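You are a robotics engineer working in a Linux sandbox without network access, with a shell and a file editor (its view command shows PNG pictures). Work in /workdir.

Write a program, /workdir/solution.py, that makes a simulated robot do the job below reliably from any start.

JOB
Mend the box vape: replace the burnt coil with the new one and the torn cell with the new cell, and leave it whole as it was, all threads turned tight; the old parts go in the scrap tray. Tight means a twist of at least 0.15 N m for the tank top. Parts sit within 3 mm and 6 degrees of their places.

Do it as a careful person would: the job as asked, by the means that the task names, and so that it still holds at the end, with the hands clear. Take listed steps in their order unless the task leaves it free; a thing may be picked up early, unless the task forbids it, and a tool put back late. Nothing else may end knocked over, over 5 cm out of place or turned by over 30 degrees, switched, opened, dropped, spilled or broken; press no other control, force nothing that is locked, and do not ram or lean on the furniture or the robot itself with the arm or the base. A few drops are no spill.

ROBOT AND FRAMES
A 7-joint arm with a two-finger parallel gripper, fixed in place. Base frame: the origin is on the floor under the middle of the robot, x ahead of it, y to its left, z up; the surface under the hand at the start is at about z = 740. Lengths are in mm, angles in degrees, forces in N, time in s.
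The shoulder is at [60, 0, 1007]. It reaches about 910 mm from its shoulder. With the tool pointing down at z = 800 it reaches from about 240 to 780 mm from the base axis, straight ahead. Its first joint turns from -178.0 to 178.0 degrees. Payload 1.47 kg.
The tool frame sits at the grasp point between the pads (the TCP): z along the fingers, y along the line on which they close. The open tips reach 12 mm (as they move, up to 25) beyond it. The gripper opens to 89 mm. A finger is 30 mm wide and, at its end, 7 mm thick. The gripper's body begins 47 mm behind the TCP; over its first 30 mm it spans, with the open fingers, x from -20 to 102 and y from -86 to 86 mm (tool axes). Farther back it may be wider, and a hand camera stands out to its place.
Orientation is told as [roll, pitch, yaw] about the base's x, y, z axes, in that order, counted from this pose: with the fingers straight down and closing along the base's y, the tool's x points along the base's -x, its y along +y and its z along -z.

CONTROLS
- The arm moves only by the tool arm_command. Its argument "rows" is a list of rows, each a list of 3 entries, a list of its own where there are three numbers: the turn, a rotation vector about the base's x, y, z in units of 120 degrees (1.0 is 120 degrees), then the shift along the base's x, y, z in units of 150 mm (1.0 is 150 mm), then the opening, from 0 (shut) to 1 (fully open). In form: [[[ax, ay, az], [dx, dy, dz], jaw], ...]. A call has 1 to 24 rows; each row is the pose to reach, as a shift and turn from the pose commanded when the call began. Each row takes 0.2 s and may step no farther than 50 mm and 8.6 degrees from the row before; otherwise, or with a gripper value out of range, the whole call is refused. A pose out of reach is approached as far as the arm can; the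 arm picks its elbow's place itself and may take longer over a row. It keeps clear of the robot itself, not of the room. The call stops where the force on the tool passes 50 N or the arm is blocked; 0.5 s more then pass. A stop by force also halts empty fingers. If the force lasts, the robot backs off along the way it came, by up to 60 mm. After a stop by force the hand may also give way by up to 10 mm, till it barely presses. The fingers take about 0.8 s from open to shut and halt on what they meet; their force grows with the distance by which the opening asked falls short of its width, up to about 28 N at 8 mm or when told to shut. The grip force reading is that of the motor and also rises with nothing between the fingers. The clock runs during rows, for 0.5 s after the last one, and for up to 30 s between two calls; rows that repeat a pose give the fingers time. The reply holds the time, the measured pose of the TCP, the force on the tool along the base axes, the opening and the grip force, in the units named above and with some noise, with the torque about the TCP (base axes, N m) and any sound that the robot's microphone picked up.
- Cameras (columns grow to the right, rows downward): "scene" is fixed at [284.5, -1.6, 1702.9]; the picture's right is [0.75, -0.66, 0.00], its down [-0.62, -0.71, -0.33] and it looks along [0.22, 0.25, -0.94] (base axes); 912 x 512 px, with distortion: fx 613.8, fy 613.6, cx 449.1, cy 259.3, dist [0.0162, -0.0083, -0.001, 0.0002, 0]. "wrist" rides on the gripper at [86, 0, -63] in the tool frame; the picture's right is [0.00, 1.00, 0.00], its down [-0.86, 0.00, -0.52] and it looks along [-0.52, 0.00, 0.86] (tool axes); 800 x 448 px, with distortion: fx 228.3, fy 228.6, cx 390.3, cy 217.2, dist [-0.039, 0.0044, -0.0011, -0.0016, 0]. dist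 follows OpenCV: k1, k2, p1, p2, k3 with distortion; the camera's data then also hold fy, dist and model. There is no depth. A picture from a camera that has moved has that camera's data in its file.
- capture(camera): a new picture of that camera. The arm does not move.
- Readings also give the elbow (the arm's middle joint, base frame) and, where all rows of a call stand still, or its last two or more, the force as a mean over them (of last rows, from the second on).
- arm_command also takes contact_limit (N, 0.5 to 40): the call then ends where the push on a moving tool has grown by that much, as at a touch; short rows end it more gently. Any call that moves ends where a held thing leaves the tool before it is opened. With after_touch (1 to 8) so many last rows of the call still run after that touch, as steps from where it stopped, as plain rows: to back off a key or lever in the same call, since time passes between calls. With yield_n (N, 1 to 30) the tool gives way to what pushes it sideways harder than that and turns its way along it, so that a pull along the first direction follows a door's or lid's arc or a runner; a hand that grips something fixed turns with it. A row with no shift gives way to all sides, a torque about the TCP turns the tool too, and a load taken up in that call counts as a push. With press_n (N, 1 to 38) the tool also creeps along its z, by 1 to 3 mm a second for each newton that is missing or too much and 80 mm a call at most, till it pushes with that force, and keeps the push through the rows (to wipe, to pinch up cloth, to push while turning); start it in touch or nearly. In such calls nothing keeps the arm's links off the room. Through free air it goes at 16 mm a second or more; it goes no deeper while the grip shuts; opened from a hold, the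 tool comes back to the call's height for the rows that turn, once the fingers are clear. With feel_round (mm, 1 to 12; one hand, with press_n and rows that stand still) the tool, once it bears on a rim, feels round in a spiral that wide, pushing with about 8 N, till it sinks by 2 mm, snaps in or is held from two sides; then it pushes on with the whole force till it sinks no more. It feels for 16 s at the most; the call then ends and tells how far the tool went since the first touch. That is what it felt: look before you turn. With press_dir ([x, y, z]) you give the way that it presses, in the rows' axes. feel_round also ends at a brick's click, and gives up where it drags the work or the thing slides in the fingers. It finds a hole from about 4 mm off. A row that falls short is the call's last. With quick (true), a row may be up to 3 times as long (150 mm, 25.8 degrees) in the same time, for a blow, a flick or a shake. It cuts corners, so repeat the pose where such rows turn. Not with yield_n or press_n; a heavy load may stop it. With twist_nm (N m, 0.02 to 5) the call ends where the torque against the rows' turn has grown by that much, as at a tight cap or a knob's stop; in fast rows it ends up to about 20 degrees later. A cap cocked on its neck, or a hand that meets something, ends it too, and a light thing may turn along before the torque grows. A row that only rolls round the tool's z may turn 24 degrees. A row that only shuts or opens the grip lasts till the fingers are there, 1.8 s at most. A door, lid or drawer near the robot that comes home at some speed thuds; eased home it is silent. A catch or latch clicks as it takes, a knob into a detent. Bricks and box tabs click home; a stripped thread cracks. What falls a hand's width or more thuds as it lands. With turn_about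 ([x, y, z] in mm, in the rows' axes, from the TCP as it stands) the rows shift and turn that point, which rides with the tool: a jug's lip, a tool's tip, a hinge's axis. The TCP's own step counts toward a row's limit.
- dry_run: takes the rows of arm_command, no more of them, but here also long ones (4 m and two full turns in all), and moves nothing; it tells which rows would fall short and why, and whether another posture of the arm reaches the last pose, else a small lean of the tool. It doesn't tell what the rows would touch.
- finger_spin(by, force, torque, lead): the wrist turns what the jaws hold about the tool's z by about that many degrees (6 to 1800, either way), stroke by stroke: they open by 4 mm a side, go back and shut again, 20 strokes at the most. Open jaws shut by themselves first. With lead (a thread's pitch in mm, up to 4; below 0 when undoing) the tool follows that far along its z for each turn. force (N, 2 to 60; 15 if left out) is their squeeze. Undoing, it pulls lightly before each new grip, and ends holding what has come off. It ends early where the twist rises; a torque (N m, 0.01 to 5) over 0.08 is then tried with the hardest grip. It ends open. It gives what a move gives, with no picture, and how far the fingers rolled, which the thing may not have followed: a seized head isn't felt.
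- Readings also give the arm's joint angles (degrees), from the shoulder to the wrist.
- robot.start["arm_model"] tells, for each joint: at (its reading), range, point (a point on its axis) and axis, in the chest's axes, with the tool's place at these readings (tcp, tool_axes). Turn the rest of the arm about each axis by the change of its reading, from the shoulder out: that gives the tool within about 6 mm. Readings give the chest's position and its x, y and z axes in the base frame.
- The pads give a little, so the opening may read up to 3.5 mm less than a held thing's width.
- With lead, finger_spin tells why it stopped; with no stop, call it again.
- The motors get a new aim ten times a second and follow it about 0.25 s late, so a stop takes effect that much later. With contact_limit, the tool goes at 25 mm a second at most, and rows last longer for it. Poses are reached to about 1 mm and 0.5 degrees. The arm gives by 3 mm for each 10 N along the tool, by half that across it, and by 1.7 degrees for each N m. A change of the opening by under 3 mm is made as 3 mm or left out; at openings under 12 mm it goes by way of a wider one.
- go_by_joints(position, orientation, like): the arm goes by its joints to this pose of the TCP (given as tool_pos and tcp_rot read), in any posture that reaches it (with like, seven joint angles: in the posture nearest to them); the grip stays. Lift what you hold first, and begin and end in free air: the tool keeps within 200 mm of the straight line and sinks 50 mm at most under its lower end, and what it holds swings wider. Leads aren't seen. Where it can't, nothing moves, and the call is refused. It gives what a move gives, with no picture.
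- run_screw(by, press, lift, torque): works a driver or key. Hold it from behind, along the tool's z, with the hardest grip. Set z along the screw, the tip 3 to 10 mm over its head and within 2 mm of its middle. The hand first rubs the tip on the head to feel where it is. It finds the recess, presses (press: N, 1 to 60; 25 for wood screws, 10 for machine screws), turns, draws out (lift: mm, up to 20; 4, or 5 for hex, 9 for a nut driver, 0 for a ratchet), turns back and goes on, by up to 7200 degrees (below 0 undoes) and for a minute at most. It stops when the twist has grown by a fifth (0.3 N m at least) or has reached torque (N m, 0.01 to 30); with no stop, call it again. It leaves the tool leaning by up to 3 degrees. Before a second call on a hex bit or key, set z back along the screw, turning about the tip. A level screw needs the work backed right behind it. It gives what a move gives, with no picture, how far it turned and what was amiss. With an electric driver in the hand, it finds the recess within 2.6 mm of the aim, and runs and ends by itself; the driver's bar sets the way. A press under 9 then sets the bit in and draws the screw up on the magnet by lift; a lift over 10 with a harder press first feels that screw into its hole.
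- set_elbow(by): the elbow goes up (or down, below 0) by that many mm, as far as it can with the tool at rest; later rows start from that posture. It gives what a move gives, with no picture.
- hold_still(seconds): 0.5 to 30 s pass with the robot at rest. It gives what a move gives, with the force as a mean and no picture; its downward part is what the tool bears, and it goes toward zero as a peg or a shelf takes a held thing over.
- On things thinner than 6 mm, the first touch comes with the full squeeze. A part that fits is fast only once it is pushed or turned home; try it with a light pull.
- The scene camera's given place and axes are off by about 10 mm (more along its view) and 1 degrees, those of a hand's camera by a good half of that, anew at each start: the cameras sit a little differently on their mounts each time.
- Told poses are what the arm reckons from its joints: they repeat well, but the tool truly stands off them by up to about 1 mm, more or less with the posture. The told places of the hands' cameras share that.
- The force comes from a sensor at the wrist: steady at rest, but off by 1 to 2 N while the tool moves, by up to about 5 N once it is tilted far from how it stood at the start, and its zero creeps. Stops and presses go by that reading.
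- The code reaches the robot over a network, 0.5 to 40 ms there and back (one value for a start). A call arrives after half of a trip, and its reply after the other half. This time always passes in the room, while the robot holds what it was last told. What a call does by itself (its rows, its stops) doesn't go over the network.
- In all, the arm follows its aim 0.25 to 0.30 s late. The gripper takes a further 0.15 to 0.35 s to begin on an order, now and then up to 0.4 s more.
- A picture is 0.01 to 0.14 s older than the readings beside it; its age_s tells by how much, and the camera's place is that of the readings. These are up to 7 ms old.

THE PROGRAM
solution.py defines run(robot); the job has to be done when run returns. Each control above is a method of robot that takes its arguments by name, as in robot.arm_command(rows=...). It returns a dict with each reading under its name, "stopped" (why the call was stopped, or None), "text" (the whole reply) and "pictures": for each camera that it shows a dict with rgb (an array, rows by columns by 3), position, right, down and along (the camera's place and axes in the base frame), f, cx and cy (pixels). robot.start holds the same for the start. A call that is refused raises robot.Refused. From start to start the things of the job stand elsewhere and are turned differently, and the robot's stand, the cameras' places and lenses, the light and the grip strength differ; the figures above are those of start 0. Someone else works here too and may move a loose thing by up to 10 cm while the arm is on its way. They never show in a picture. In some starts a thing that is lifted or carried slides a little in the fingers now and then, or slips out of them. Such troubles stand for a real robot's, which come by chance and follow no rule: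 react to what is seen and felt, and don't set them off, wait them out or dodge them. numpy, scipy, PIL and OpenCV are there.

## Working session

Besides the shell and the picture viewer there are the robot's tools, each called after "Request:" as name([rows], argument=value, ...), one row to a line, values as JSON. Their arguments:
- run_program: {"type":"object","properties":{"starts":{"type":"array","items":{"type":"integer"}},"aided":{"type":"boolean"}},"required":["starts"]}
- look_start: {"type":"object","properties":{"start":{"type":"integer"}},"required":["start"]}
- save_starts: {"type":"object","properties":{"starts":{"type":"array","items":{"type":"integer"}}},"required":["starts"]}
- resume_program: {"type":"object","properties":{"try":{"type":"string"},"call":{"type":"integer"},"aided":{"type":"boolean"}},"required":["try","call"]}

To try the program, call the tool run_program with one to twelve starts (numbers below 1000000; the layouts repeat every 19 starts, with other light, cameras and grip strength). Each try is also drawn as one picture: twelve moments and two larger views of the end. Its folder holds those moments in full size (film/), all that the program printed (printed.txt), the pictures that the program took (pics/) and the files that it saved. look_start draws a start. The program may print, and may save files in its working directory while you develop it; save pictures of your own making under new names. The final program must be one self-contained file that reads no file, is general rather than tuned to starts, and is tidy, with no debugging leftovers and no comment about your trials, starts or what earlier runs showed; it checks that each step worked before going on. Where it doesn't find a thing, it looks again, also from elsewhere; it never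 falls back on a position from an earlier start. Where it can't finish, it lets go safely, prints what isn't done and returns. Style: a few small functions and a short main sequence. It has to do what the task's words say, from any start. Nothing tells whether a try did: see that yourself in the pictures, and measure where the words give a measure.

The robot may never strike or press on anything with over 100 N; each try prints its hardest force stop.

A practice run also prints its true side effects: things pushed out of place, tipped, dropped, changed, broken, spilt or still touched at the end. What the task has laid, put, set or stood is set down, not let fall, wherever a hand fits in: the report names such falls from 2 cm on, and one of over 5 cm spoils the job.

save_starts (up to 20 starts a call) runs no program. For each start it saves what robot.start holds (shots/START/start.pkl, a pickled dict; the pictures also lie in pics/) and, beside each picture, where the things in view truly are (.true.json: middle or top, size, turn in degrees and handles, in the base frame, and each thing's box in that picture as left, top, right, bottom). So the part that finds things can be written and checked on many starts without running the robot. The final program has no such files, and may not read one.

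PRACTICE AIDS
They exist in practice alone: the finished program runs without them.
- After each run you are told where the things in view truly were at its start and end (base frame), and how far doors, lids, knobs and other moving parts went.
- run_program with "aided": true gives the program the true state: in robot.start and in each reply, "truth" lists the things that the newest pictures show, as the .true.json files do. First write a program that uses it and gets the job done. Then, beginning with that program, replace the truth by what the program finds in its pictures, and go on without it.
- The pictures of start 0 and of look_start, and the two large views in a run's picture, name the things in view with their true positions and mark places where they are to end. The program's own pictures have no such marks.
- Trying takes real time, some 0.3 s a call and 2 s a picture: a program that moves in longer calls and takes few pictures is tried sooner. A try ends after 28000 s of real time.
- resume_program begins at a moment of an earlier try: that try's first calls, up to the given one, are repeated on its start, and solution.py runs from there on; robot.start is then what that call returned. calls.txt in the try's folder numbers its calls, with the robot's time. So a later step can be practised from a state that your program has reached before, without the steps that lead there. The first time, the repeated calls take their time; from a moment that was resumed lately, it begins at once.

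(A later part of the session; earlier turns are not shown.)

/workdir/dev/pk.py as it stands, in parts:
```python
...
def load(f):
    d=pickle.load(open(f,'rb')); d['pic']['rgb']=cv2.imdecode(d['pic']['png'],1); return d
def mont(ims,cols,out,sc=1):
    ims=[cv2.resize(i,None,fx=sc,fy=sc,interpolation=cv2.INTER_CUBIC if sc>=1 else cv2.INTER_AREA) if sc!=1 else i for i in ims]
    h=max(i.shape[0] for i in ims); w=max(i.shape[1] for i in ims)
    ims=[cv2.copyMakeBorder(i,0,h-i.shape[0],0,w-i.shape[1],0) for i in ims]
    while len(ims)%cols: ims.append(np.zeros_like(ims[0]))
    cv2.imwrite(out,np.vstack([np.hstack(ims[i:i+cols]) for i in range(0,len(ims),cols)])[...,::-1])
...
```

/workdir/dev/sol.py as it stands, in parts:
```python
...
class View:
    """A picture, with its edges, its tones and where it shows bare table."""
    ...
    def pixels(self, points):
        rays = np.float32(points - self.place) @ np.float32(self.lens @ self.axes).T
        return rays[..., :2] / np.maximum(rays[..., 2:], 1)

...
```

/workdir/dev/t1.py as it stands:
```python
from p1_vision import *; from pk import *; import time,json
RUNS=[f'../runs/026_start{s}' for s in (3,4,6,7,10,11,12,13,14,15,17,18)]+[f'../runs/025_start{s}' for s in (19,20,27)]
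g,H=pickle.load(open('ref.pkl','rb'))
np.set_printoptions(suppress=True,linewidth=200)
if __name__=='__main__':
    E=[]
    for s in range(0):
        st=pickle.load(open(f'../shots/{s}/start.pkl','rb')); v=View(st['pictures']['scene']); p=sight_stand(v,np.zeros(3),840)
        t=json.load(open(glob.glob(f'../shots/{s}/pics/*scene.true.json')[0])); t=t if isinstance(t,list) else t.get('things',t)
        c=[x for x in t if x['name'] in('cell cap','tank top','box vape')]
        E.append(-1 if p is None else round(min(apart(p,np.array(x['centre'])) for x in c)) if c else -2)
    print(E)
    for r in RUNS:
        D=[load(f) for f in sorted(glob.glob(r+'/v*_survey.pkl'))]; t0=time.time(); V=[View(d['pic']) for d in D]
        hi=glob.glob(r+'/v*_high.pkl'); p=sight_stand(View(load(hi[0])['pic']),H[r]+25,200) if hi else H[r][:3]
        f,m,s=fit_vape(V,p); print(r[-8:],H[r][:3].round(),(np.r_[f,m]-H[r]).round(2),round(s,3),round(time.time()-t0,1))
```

```bash
cd /workdir; cat > dev/lg.sh <<'E'
# lg.sh RUN [from-pattern]
grep -v "look_round\|choose\|seize ( tank top\|take (\|leave (\|sight_stand\|END" /workdir/runs/$1/log.txt | sed -n "/${2:-fit_vape}/,\$p" | sed 's/  */ /g; s/(() /(/' | cut -c1-170
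E
sh dev/lg.sh 029_start9 "bring ( new coil" | head -40; echo; sh dev/lg.sh 029_start16 "bring ( new cell" | head -45; echo;  sh dev/lg.sh 029_start2 "bring ( new cell"; grep choose runs/029_start2/log.txt | tail -1; echo; sh dev/lg.sh 029_start10 "check_scrap" | head -8; grep -o "cpu.*" runs/029*/log.txt
```

```text
#114 t=189.9 v22 >> bring ( new coil seat)
#127 t=209.9 v27 search (new coil [80]) = ([578.4 301.8 746.5 165.3 0. ] 0.20) err [145.4 -34.2 0.5] tilt 90
#127 t=209.9 v27 search (new coil [1490]) = ([433.3 334.9 746.5 169.6 0. ] 0.33) err [ 0.3 -1.1 0.5] tilt 90
#137 t=226.4 v32 search (new coil [251]) = ([436.6 326.6 746.5 65.5 0. ] 0.25) err [ 3.6 -9.4 0.5] tilt 90
#137 t=226.4 v32 search (new coil [1108]) = ([494.9 144.9 752. 0. 90. ] 0.33) err [ 61.9 -191.1 6. ] tilt 90
#147 t=242.7 v37 search (new coil [63]) = ([494.2 149.5 752. 0. -90. ] 0.26) err [ 61.2 -186.5 6. ] tilt 90
#147 t=242.7 v37 search (new coil [1615]) = ([553.1 42.8 746.5 181. 0. ] 0.31) err [ 120.1 -293.2 0.5] tilt 90
#157 t=260.1 v42 search (new coil [51]) = ([626.6 492.2 752. 0. 90. ] 0.14) err [193.6 156.2 6. ] tilt 90
#157 t=260.1 v42 search (new coil [826]) = ([731.4 441.7 752. 0. -90. ] 0.33) err [298.4 105.7 6. ] tilt 90
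#168 t=276.2 v47 search (new coil [56]) = ([731.5 441.3 752. 0. -90. ] 0.31) err [298.5 105.3 6. ] tilt 90
#168 t=276.2 v47 search (new coil [942]) = ([525.8 237.3 752. 0. -90. ] 0.26) err [ 92.8 -98.7 6. ] tilt 90
#178 t=291.8 v52 search (new coil [62]) = ([529. 253.9 752. 0. -90. ] 0.26) err [ 96. -82.1 6. ] tilt 90
#178 t=291.8 v52 search (new coil [1348]) = ([651.3 157.2 746.5 -2.3 0. ] 0.29) err [ 218.3 -178.8 0.5] tilt 90
#188 t=308.0 v57 search (new coil [80]) = ([444.3 359.8 746.5 285.2 0. ] 0.18) err [11.3 23.8 0.5] tilt 90
#188 t=308.0 v57 search (new coil [852]) = ([541.6 122.3 746.5 100.9 0. ] 0.30) err [ 108.6 -213.7 0.5] tilt 90
#199 t=326.2 v62 search (new coil [119]) = ([562.8 155.1 752. 0. -90. ] 0.23) err [ 129.8 -180.9 6. ] tilt 90
#199 t=326.2 v62 search (new coil [1567]) = ([ 748.4 -148. 746.5 24.1 0. ] 0.29) err [ 315.4 -484. 0.5] tilt 90
#209 t=343.6 v67 search (new coil [104]) = ([ 748.1 -158. 746.5 87.1 0. ] 0.26) err [ 315.1 -494. 0.5] tilt 90
#209 t=343.6 v67 search (new coil [1363]) = ([ 555.6 -245.9 752. 0. -90. ] 0.30) err [ 122.6 -581.9 6. ] tilt 90
#219 t=361.6 v72 search (new coil [49]) = ([413.9 139.5 746.5 16.8 0. ] 0.10) err [ -19.1 -196.5 0.5] tilt 90
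#219 t=361.6 v72 search (new coil [1289]) = ([652. 157.2 746.5 3. 0. ] 0.32) err [ 219. -178.8 0.5] tilt 90
#229 t=378.2 v77 search (new coil [143]) = ([603.3 169. 752. 0. -90. ] 0.22) err [ 170.3 -167. 6. ] tilt 90
#229 t=378.2 v77 search (new coil [1547]) = ([526.8 -77. 752. 0. 90. ] 0.25) err [ 93.8 -413. 6. ] tilt 90
#239 t=395.4 v82 search (new coil [104]) = ([549.4 -82.6 752. 0. -90. ] 0.19) err [ 116.4 -418.6 6. ] tilt 90
#239 t=395.4 v82 search (new coil [1329]) = ([ 683.4 -201.9 746.5 315.7 0. ] 0.29) err [ 250.4 -537.9 0.5] tilt 90
#250 t=412.3 v87 search (new coil [190]) = ([671.9 50. 746.5 -1.6 0. ] 0.27) err [ 238.9 -286. 0.5] tilt 90
#250 t=412.3 v87 search (new coil [1748]) = ([ 531.8 -254.4 746.5 241.9 0. ] 0.31) err [ 98.8 -590.4 0.5] tilt 90
#260 t=429.9 v92 search (new coil [122]) = ([ 565.2 -234.4 752. 0. -90. ] 0.26) err [ 132.2 -570.4 6. ] tilt 90
#260 t=429.9 v92 search (new coil [1021]) = ([546.5 83. 746.5 181.7 0. ] 0.32) err [ 113.5 -253. 0.5] tilt 90
#270 t=447.4 v97 search (new coil [87]) = ([550.4 84. 746.5 168.8 0. ] 0.19) err [ 117.4 -252. 0.5] tilt 90
#270 t=447.4 v97 search (new coil [1705]) = ([ 641.2 -251. 746.5 294.3 0. ] 0.30) err [ 208.2 -587. 0.5] tilt 90
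#280 t=464.1 v102 search (new coil [50]) = ([835.9 386.3 746.5 307. 0. ] 0.15) err [402.9 50.3 0.5] tilt 90
#280 t=464.1 v102 search (new coil [567]) = ([923.2 565.4 746.5 217.9 0. ] 0.38) err [490.2 229.4 0.5] tilt 90
#290 t=479.0 v107 search (new coil [64]) = ([935.1 556.8 746.5 35. 0. ] 0.17) err [502.1 220.8 0.5] tilt 90
#290 t=479.0 v107 search (new coil [80]) = ([632. 372.5 752. 0. -90. ] 0.25) err [199. 36.5 6. ] tilt 90
#300 t=493.2 v112 search (new coil [145]) = ([635.2 367.4 752. 0. -90. ] 0.29) err [202.2 31.4 6. ] tilt 90
#300 t=493.2 v112 search (new coil [736]) = ([672.7 103.8 746.5 87. 0. ] 0.29) err [ 239.7 -232.2 0.5] tilt 90
#310 t=509.5 v117 search (new coil [50]) = ([801.9 156.6 746.5 167.7 0. ] 0.21) err [ 368.9 -179.4 0.5] tilt 90
#310 t=509.5 v117 search (new coil [736]) = ([ 685.2 -174.1 746.5 261.5 0. ] 0.29) err [ 252.2 -510.1 0.5] tilt 90
#320 t=526.3 v122 search (new coil [103]) = ([ 649.8 -195.6 752. 0. 90. ] 0.26) err [ 216.8 -531.6 6. ] tilt 90

#365 t=585.0 v66 >> bring ( new cell seat)
#378 t=603.8 v71 search (new cell [89]) = ([560.7 226.4 777. 0. 90. ] 0.16) err [ 143.7 -108.6 28. ] tilt 90
#378 t=603.8 v71 search (new cell [1431]) = ([416.8 334.9 749. 214.7 0. ] 0.53) err [-0.2 -0.1 0. ] tilt 90
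#388 t=619.9 v76 search (new cell [208]) = ([417.1 335.1 749. 215.2 0. ] 0.57) err [0.1 0.1 0. ] tilt 90
#392 t=628.5 v77 refine (new cell [417.1 335.1 749. 215.2 0. ]) = ([418.2 336.6 749. 215.7 0. ] 0.50) err [1.2 1.6 0. ] tilt 90
#394 t=632.2 v77 touch ( 769.72) = False [422.1 339. 769.6] +-0.1
#395 t=633.8 v77 seize ( new cell [444.7 355.3 749. ] [-0.8 -0.6 0. ]) = True w 17.6 [33.1 0. 10.3]
#395 t=633.8 v77 pick ( new cell) = True 
#395 t=633.8 v77 >> seat ( new cell)
#395 t=633.8 v77 >> put ( new cell)
#399 t=645.0 v77 touch ( 761.60) = True [450.6 178.3 769.9] +8.3
#414 t=666.1 v82 search (new cell [148]) = ([453.7 183.5 749. 62.6 0. ] 0.60) err [0.7 0.5 0. ] tilt 90
#418 t=674.4 v83 refine (new cell [453.7 183.5 749. 62.6 0. ]) = ([454.3 184.1 749. 62.5 0. ] 0.55) err [1.3 1.1 0. ] tilt 90
#420 t=678.1 v83 touch ( 769.72) = False [459.9 194.6 769.4] +-0.3
#421 t=679.4 v83 held off new cell [-5.7 0.2 23.6]
#421 t=679.4 v83 seize ( new cell [439.3 155.3 749. ] [0.5 0.9 0. ]) = True w 17.6 [-35.4 0. 33.8]
#421 t=679.4 v83 pick ( new cell) = True 
#421 t=679.4 v83 >> seat ( new cell)
#421 t=679.4 v83 >> put ( new cell)
#424 t=687.8 v83 touch ( 776.42) = True [380.4 370.8 785.9] +9.5
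#438 t=710.7 v88 search (new cell [48]) = ([388. 389.3 772.5 0. 90. ] 0.50) err [0. 0.3 0.5] tilt 0
#442 t=715.9 v89 refine (new cell [388. 389.3 772.5 0. 90. ]) = ([388.2 389.6 772.5 0. 90. ] 0.67) err [0.2 0.6 0.5] tilt 0
#444 t=719.3 v89 touch ( 816.50) = False [389. 389.7 816.3] +-0.2
#445 t=721.1 v89 seize ( new cell [388.2 389.6 740. ] [0. 0. 1.]) = True w 17.6 [ 0.7 0. 76.3]
#445 t=721.1 v89 pick ( new cell) = True 
#445 t=721.1 v89 >> seat ( new cell)
#451 t=735.1 v89 touch ( 839.30) = True [570.6 258.6 847.2] +7.9
#459 t=748.9 v89 touch ( 857.00) = True [571. 257.9 860.6] +3.6
#460 t=749.6 v89 feel ( new cell) = -0.40 
#460 t=749.6 v89 >> bring ( cell cap seat)
#472 t=767.3 v94 search (cell cap [99]) = ([453.2 262.9 750.5 0. 90. ] 0.60) err [0.2 0.9 0.5] tilt 0
#476 t=773.9 v95 refine (cell cap [453.2 262.9 750.5 0. 90. ]) = ([453.2 262.3 750.5 0. 90. ] 0.46) err [0.2 0.3 0.5] tilt 0
#478 t=777.5 v95 touch ( 769.00) = False [453.3 262.9 768.7] +-0.3
#479 t=779.1 v95 seize ( cell cap [453.2 262.3 740. ] [0. 0. 1.]) = True w 27.3 [-0.3 0. 28.7]
#479 t=779.1 v95 pick ( cell cap) = True 
#479 t=779.1 v95 >> seat ( cell cap)
#485 t=791.7 v95 touch ( 841.70) = True [570.7 256.4 863.4] +21.7
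#488 t=795.9 v95 touch ( 841.70) = True [569.3 257.8 850. ] +8.3
#495 t=806.5 v95 touch ( 863.00) = True [570.7 257.4 867.3] +4.3
#496 t=807.3 v95 feel ( cell cap) = 0.30 
#496 t=807.3 v95 >> press ()
#497 t=809.3 v95 touch ( 863.00) = True [570.9 257.1 867.2] +4.2
#508 t=817.7 v95 heard: snap
#509 t=820.5 v95 >> check_scrap ( burnt coil)
#521 t=837.9 v100 search (burnt coil [107]) = ([565.9 101.2 756.5 0. 90. ] 0.26) err [ 0.9 -0.8 0.5] tilt 0

#332 t=520.3 v55 >> bring ( new cell seat)
#344 t=537.2 v60 search (new cell [123]) = ([606.1 168.2 772.5 0. 90. ] 0.11) err [ -94.9 -218.8 0.5] tilt 0
#344 t=537.2 v60 search (new cell [1722]) = ([699.3 388.4 772.5 0. 90. ] 0.52) err [-1.7 1.4 0.5] tilt 0
#326 t=508.5 v55 choose ( [570] [570]) = [536.2  11.2 820.8   0.    0.3  81.2] 

#485 t=750.9 v77 >> check_scrap ( burnt coil)
#497 t=768.0 v82 search (burnt coil [135]) = ([653. -5.9 756.5 0. 90. ] 0.23) err [-0. 0.1 0.5] tilt 0
#497 t=768.0 v82 search (burnt coil [1624]) = ([599.3 263.3 751. 112.5 0. ] 0.22) err [-53.7 269.3 -5. ] tilt 0
#507 t=785.0 v87 search (burnt coil [255]) = ([588. 262.5 756.5 0. 90. ] 0.23) err [-65. 268.5 0.5] tilt 0
#507 t=785.0 v87 search (burnt coil [906]) = ([636.1 27. 756.5 0. -90. ] 0.25) err [-16.9 33. 0.5] tilt 0
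#517 t=801.4 v92 search (burnt coil [194]) = ([634.2 25.1 756.5 0. -90. ] 0.22) err [-18.8 31.1 0.5] tilt 0
#517 t=801.4 v92 search (burnt coil [1347]) = ([ 787.9 -254.2 746.5 90.4 0. ] 0.21) err [ 134.9 -248.2 -9.5] tilt 0
#527 t=819.0 v97 search (burnt coil [52]) = ([679.9 406.1 752. 0. -90. ] 0.02) err [ 26.9 412.1 -4. ] tilt 0
runs/029_start10/log.txt:cpu 58.406068055
runs/029_start16/log.txt:cpu 60.899940375
runs/029_start2/log.txt:cpu 21.748189514
runs/029_start9/log.txt:cpu 60.115620873
```

```bash
cd /workdir/dev; cat > crops.py <<'E'
from sol import *; from pk import *; import re,sys
def mount_of(r):
    l=[l for l in open(r+'/log.txt') if 'fit_vape' in l][-1]; b=re.findall(r'\[([^\]]*)\]',l.split('=',2)[2]); return np.array(b[0].split(),float),np.array(b[1].split(),float)
def crop(d,m,c,R=26,sc=5):
    v=View(d['pic'],m); im=cv2.undistort(d['pic']['rgb'],v.lens,np.array(d['pic']['dist'])); u=v.pixels(np.array(c,float))
    return cv2.resize(cv2.getRectSubPix(im,(2*R,2*R),(float(u[0]),float(u[1]))),None,fx=sc,fy=sc,interpolation=cv2.INTER_CUBIC)[::-1,::-1]
def pics(r,a,b): return [load(glob.glob(f'{r}/v{i:03d}_*.pkl')[0]) for i in range(a,b)]
if __name__=='__main__':
    ims=[]
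    for r,a,n in (('029_start9',27,'new coil'),('027_start0',27,'new coil'),('029_start16',95,'burnt coil'),('029_start10',77,'burnt coil'),('029_start10',77,'torn cell')):
        r='../runs/'+r; m=mount_of(r)[1]
        for d in pics(r,a,a+5): ims.append(crop(d,m,d['truth'][n]['centre']) if 'coil' in n else crop(d,m,d['truth'][n]['centre'],43,3))
    mont(ims,5,'/tmp/a.png')
E
python crops.py; tail -3 ../runs/029_start2/log.txt | cut -c1-200;  python -c "
import pickle
for t in pickle.load(open('../runs/029_start2/trace.pkl','rb'))[-10:]: print(t[:6])"
```

```text
#344 t=537.2 v60 search (() new cell [123]) = ([606.1 168.2 772.5   0.   90. ] 0.11) err [ -94.9 -218.8    0.5] tilt 0
#344 t=537.2 v60 search (() new cell [1722]) = ([699.3 388.4 772.5   0.   90. ] 0.52) err [-1.7  1.4  0.5] tilt 0
#352 t=550.7 v63 END {'tank top': ([569.0, 192.0, 853.0], 0), 'tank glass': ([570.0, 192.0, 845.0], 0), 'cell cap': ([472.0, 220.0, 750.0], 0), 'burnt coil': ([568.0, -4.0, 756.0], 0), 'torn cell': ([
(343, 'arm_command', 537.2, [559.9, 151.4, 929.7], [-0.1, 0.0, -18.7], 88.5)
(344, 'capture', 537.2, [559.9, 151.4, 929.7], [-0.1, 0.0, -18.7], 88.5)
(345, 'arm_command', 541.6, [593.2, 311.2, 929.6], [-0.1, 0.1, -6.6], 88.5)
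(346, 'capture', 541.6, [593.2, 311.2, 929.6], [-0.1, 0.1, -6.6], 88.5)
(347, 'arm_command', 544.5, [621.2, 339.4, 930.4], [0.1, -0.2, -78.8], 88.5)
(348, 'capture', 544.5, [621.2, 339.4, 930.4], [0.1, -0.2, -78.8], 88.5)
(349, 'arm_command', 547.4, [595.4, 335.9, 930.2], [-0.1, 0.3, -150.5], 88.5)
(350, 'capture', 547.4, [595.4, 335.9, 930.2], [-0.1, 0.3, -150.5], 88.5)
(351, 'arm_command', 549.9, [611.2, 347.8, 929.7], [0.0, -0.3, 149.7], 88.5)
(352, 'arm_command', 550.7, [611.5, 347.6, 930.0], [0.0, -0.3, 149.7], 88.5)
```

View /tmp/a.png

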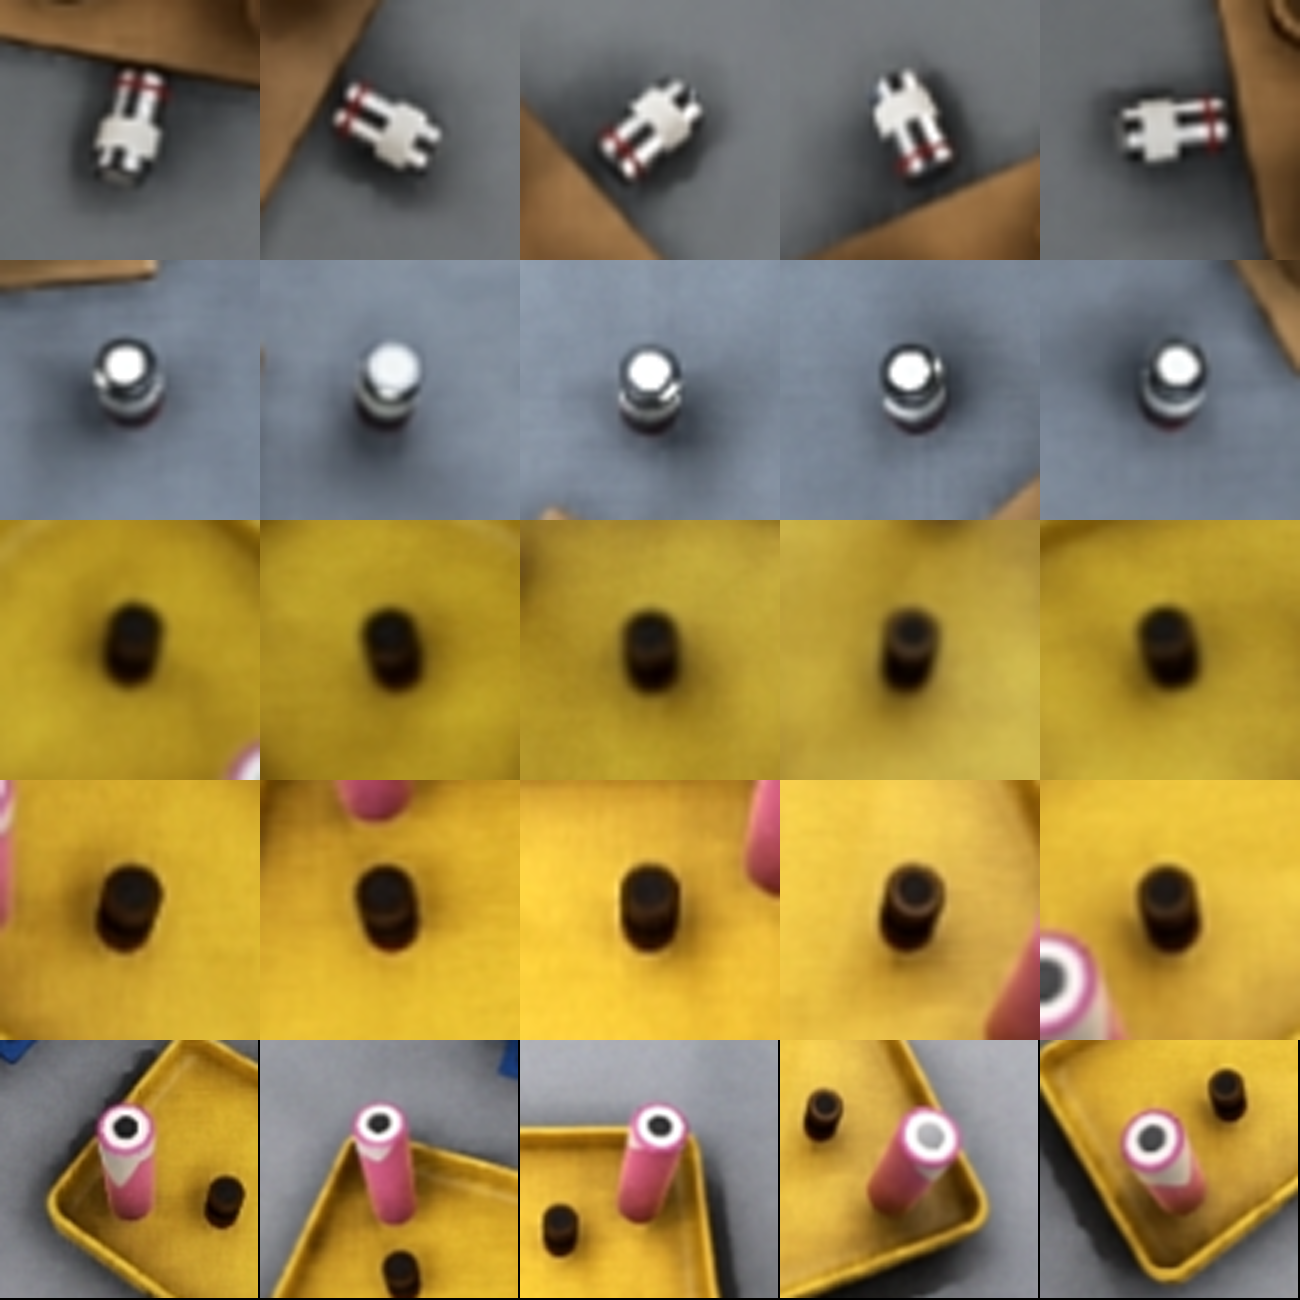

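```bash
cd /workdir/dev; python - <<'E'
from crops import *
from t1 import RUNS,H
ims=[]
for r in RUNS[:5]:
    d=load(glob.glob(r+'/v*_hover_new_coil.pkl')[-1]); ims.append(crop(d,H[r][3:],d['truth']['new coil']['centre'],32,4))
for r in RUNS[:5]:
    d=load(glob.glob(r+'/v*_left_burnt_coil.pkl')[-1]); ims.append(crop(d,H[r][3:],d['truth']['burnt coil']['centre'],32,4))
r='../runs/029_start9'; m=mount_of(r)[1]
for a,c in ((42,[731.5,441.3,752]),(52,[651.3,157.2,746.5]),(107,[635.2,367.4,752]),(82,[671.9,50,746]),(62,[748,-158,746])):
    ims.append(crop(pics(r,a+1,a+2)[0],m,c,43,3))
r='../runs/029_start16'; m=mount_of(r)[1]
for d in pics(r,76,77)+pics(r,82,83)+pics(r,77,80): ims.append(crop(d,m,d['truth']['new cell']['centre'],64,2))
mont(ims,5,'/tmp/a.png')
E
```

```text
Traceback (most recent call last):
  File "<stdin>", line 5, in <module>
IndexError: list index out of range
```

View /tmp/a.png

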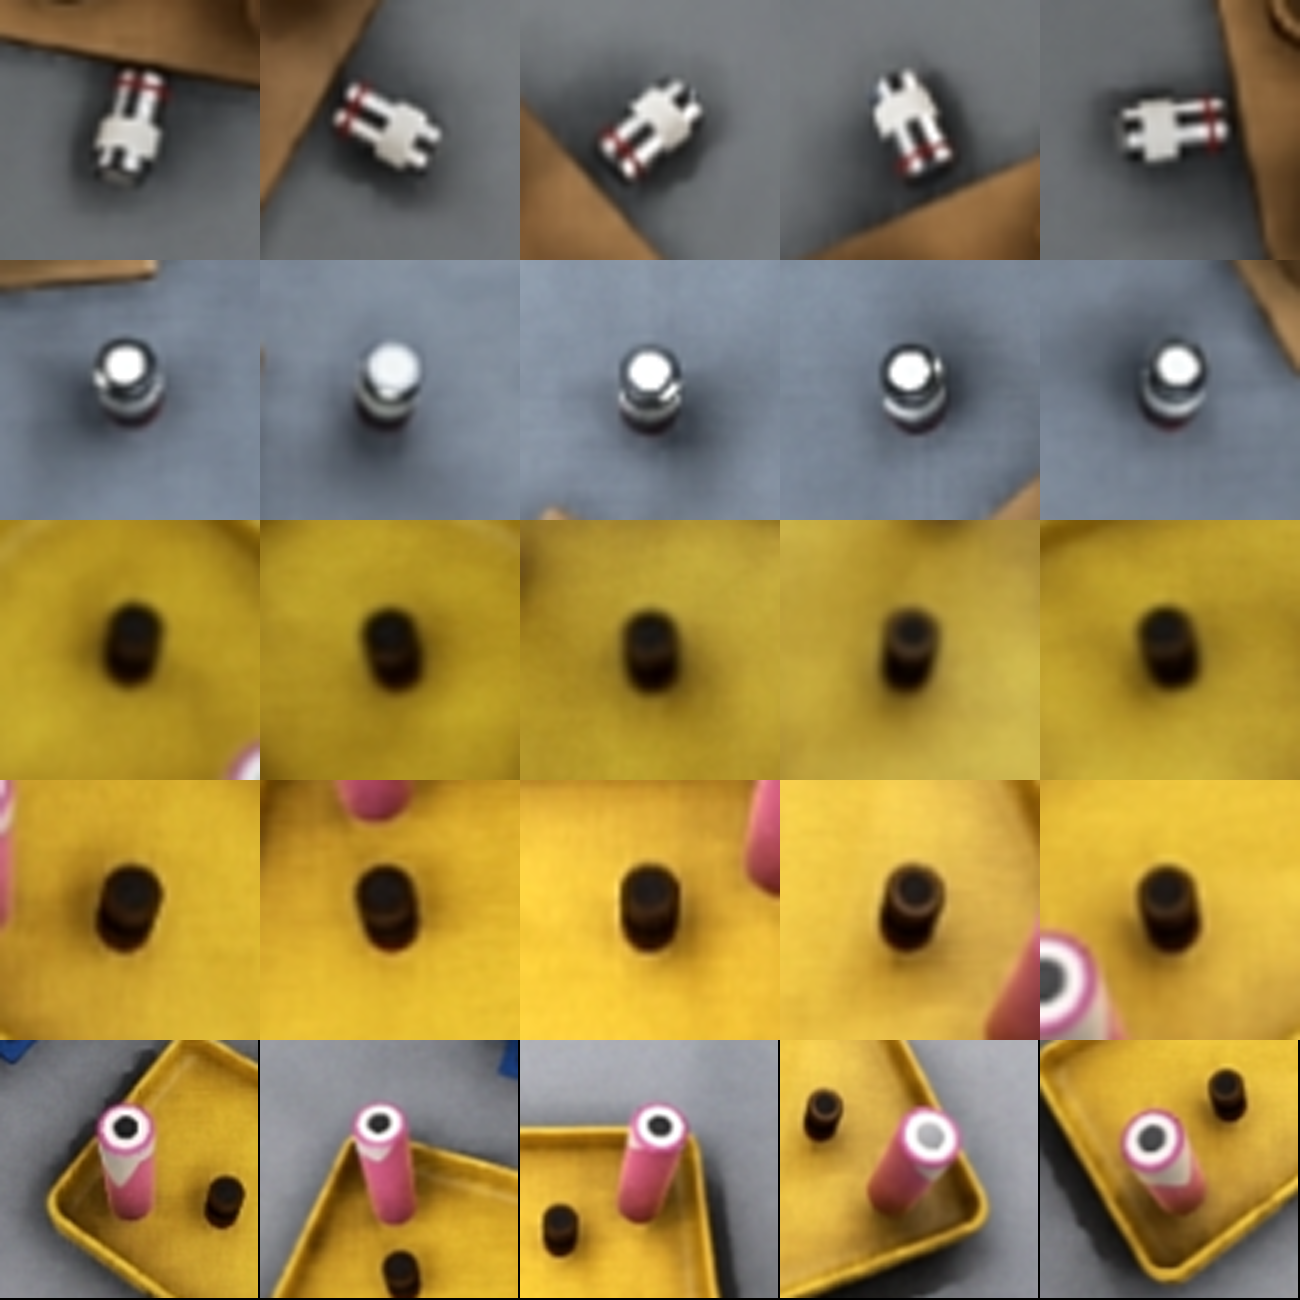

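```bash
cd /workdir/dev; python - <<'E'
from crops import *
from t1 import RUNS,H
ims=[]
for tag,n in (('hover_new_coil','new coil'),('left_burnt_coil','burnt coil')):
  for r in [r for r in RUNS if glob.glob(r+f'/v*_{tag}.pkl')][:5]:
    d=load(glob.glob(r+f'/v*_{tag}.pkl')[-1]); ims.append(crop(d,H[r][3:],d['truth'][n]['centre'],32,4))
r='../runs/029_start9'; m=mount_of(r)[1]
for a,c in ((42,[731.5,441.3,752]),(52,[651.3,157.2,746.5]),(107,[635.2,367.4,752]),(82,[671.9,50,746]),(62,[748,-158,746])):
    ims.append(crop(pics(r,a+1,a+2)[0],m,c,43,3))
r='../runs/029_start16'; m=mount_of(r)[1]
for d in pics(r,76,77)+pics(r,82,83)+pics(r,71,74): ims.append(crop(d,m,d['truth']['new cell']['centre'],64,2))
mont(ims,5,'/tmp/b.png')
E
```

```text
(no output)
```

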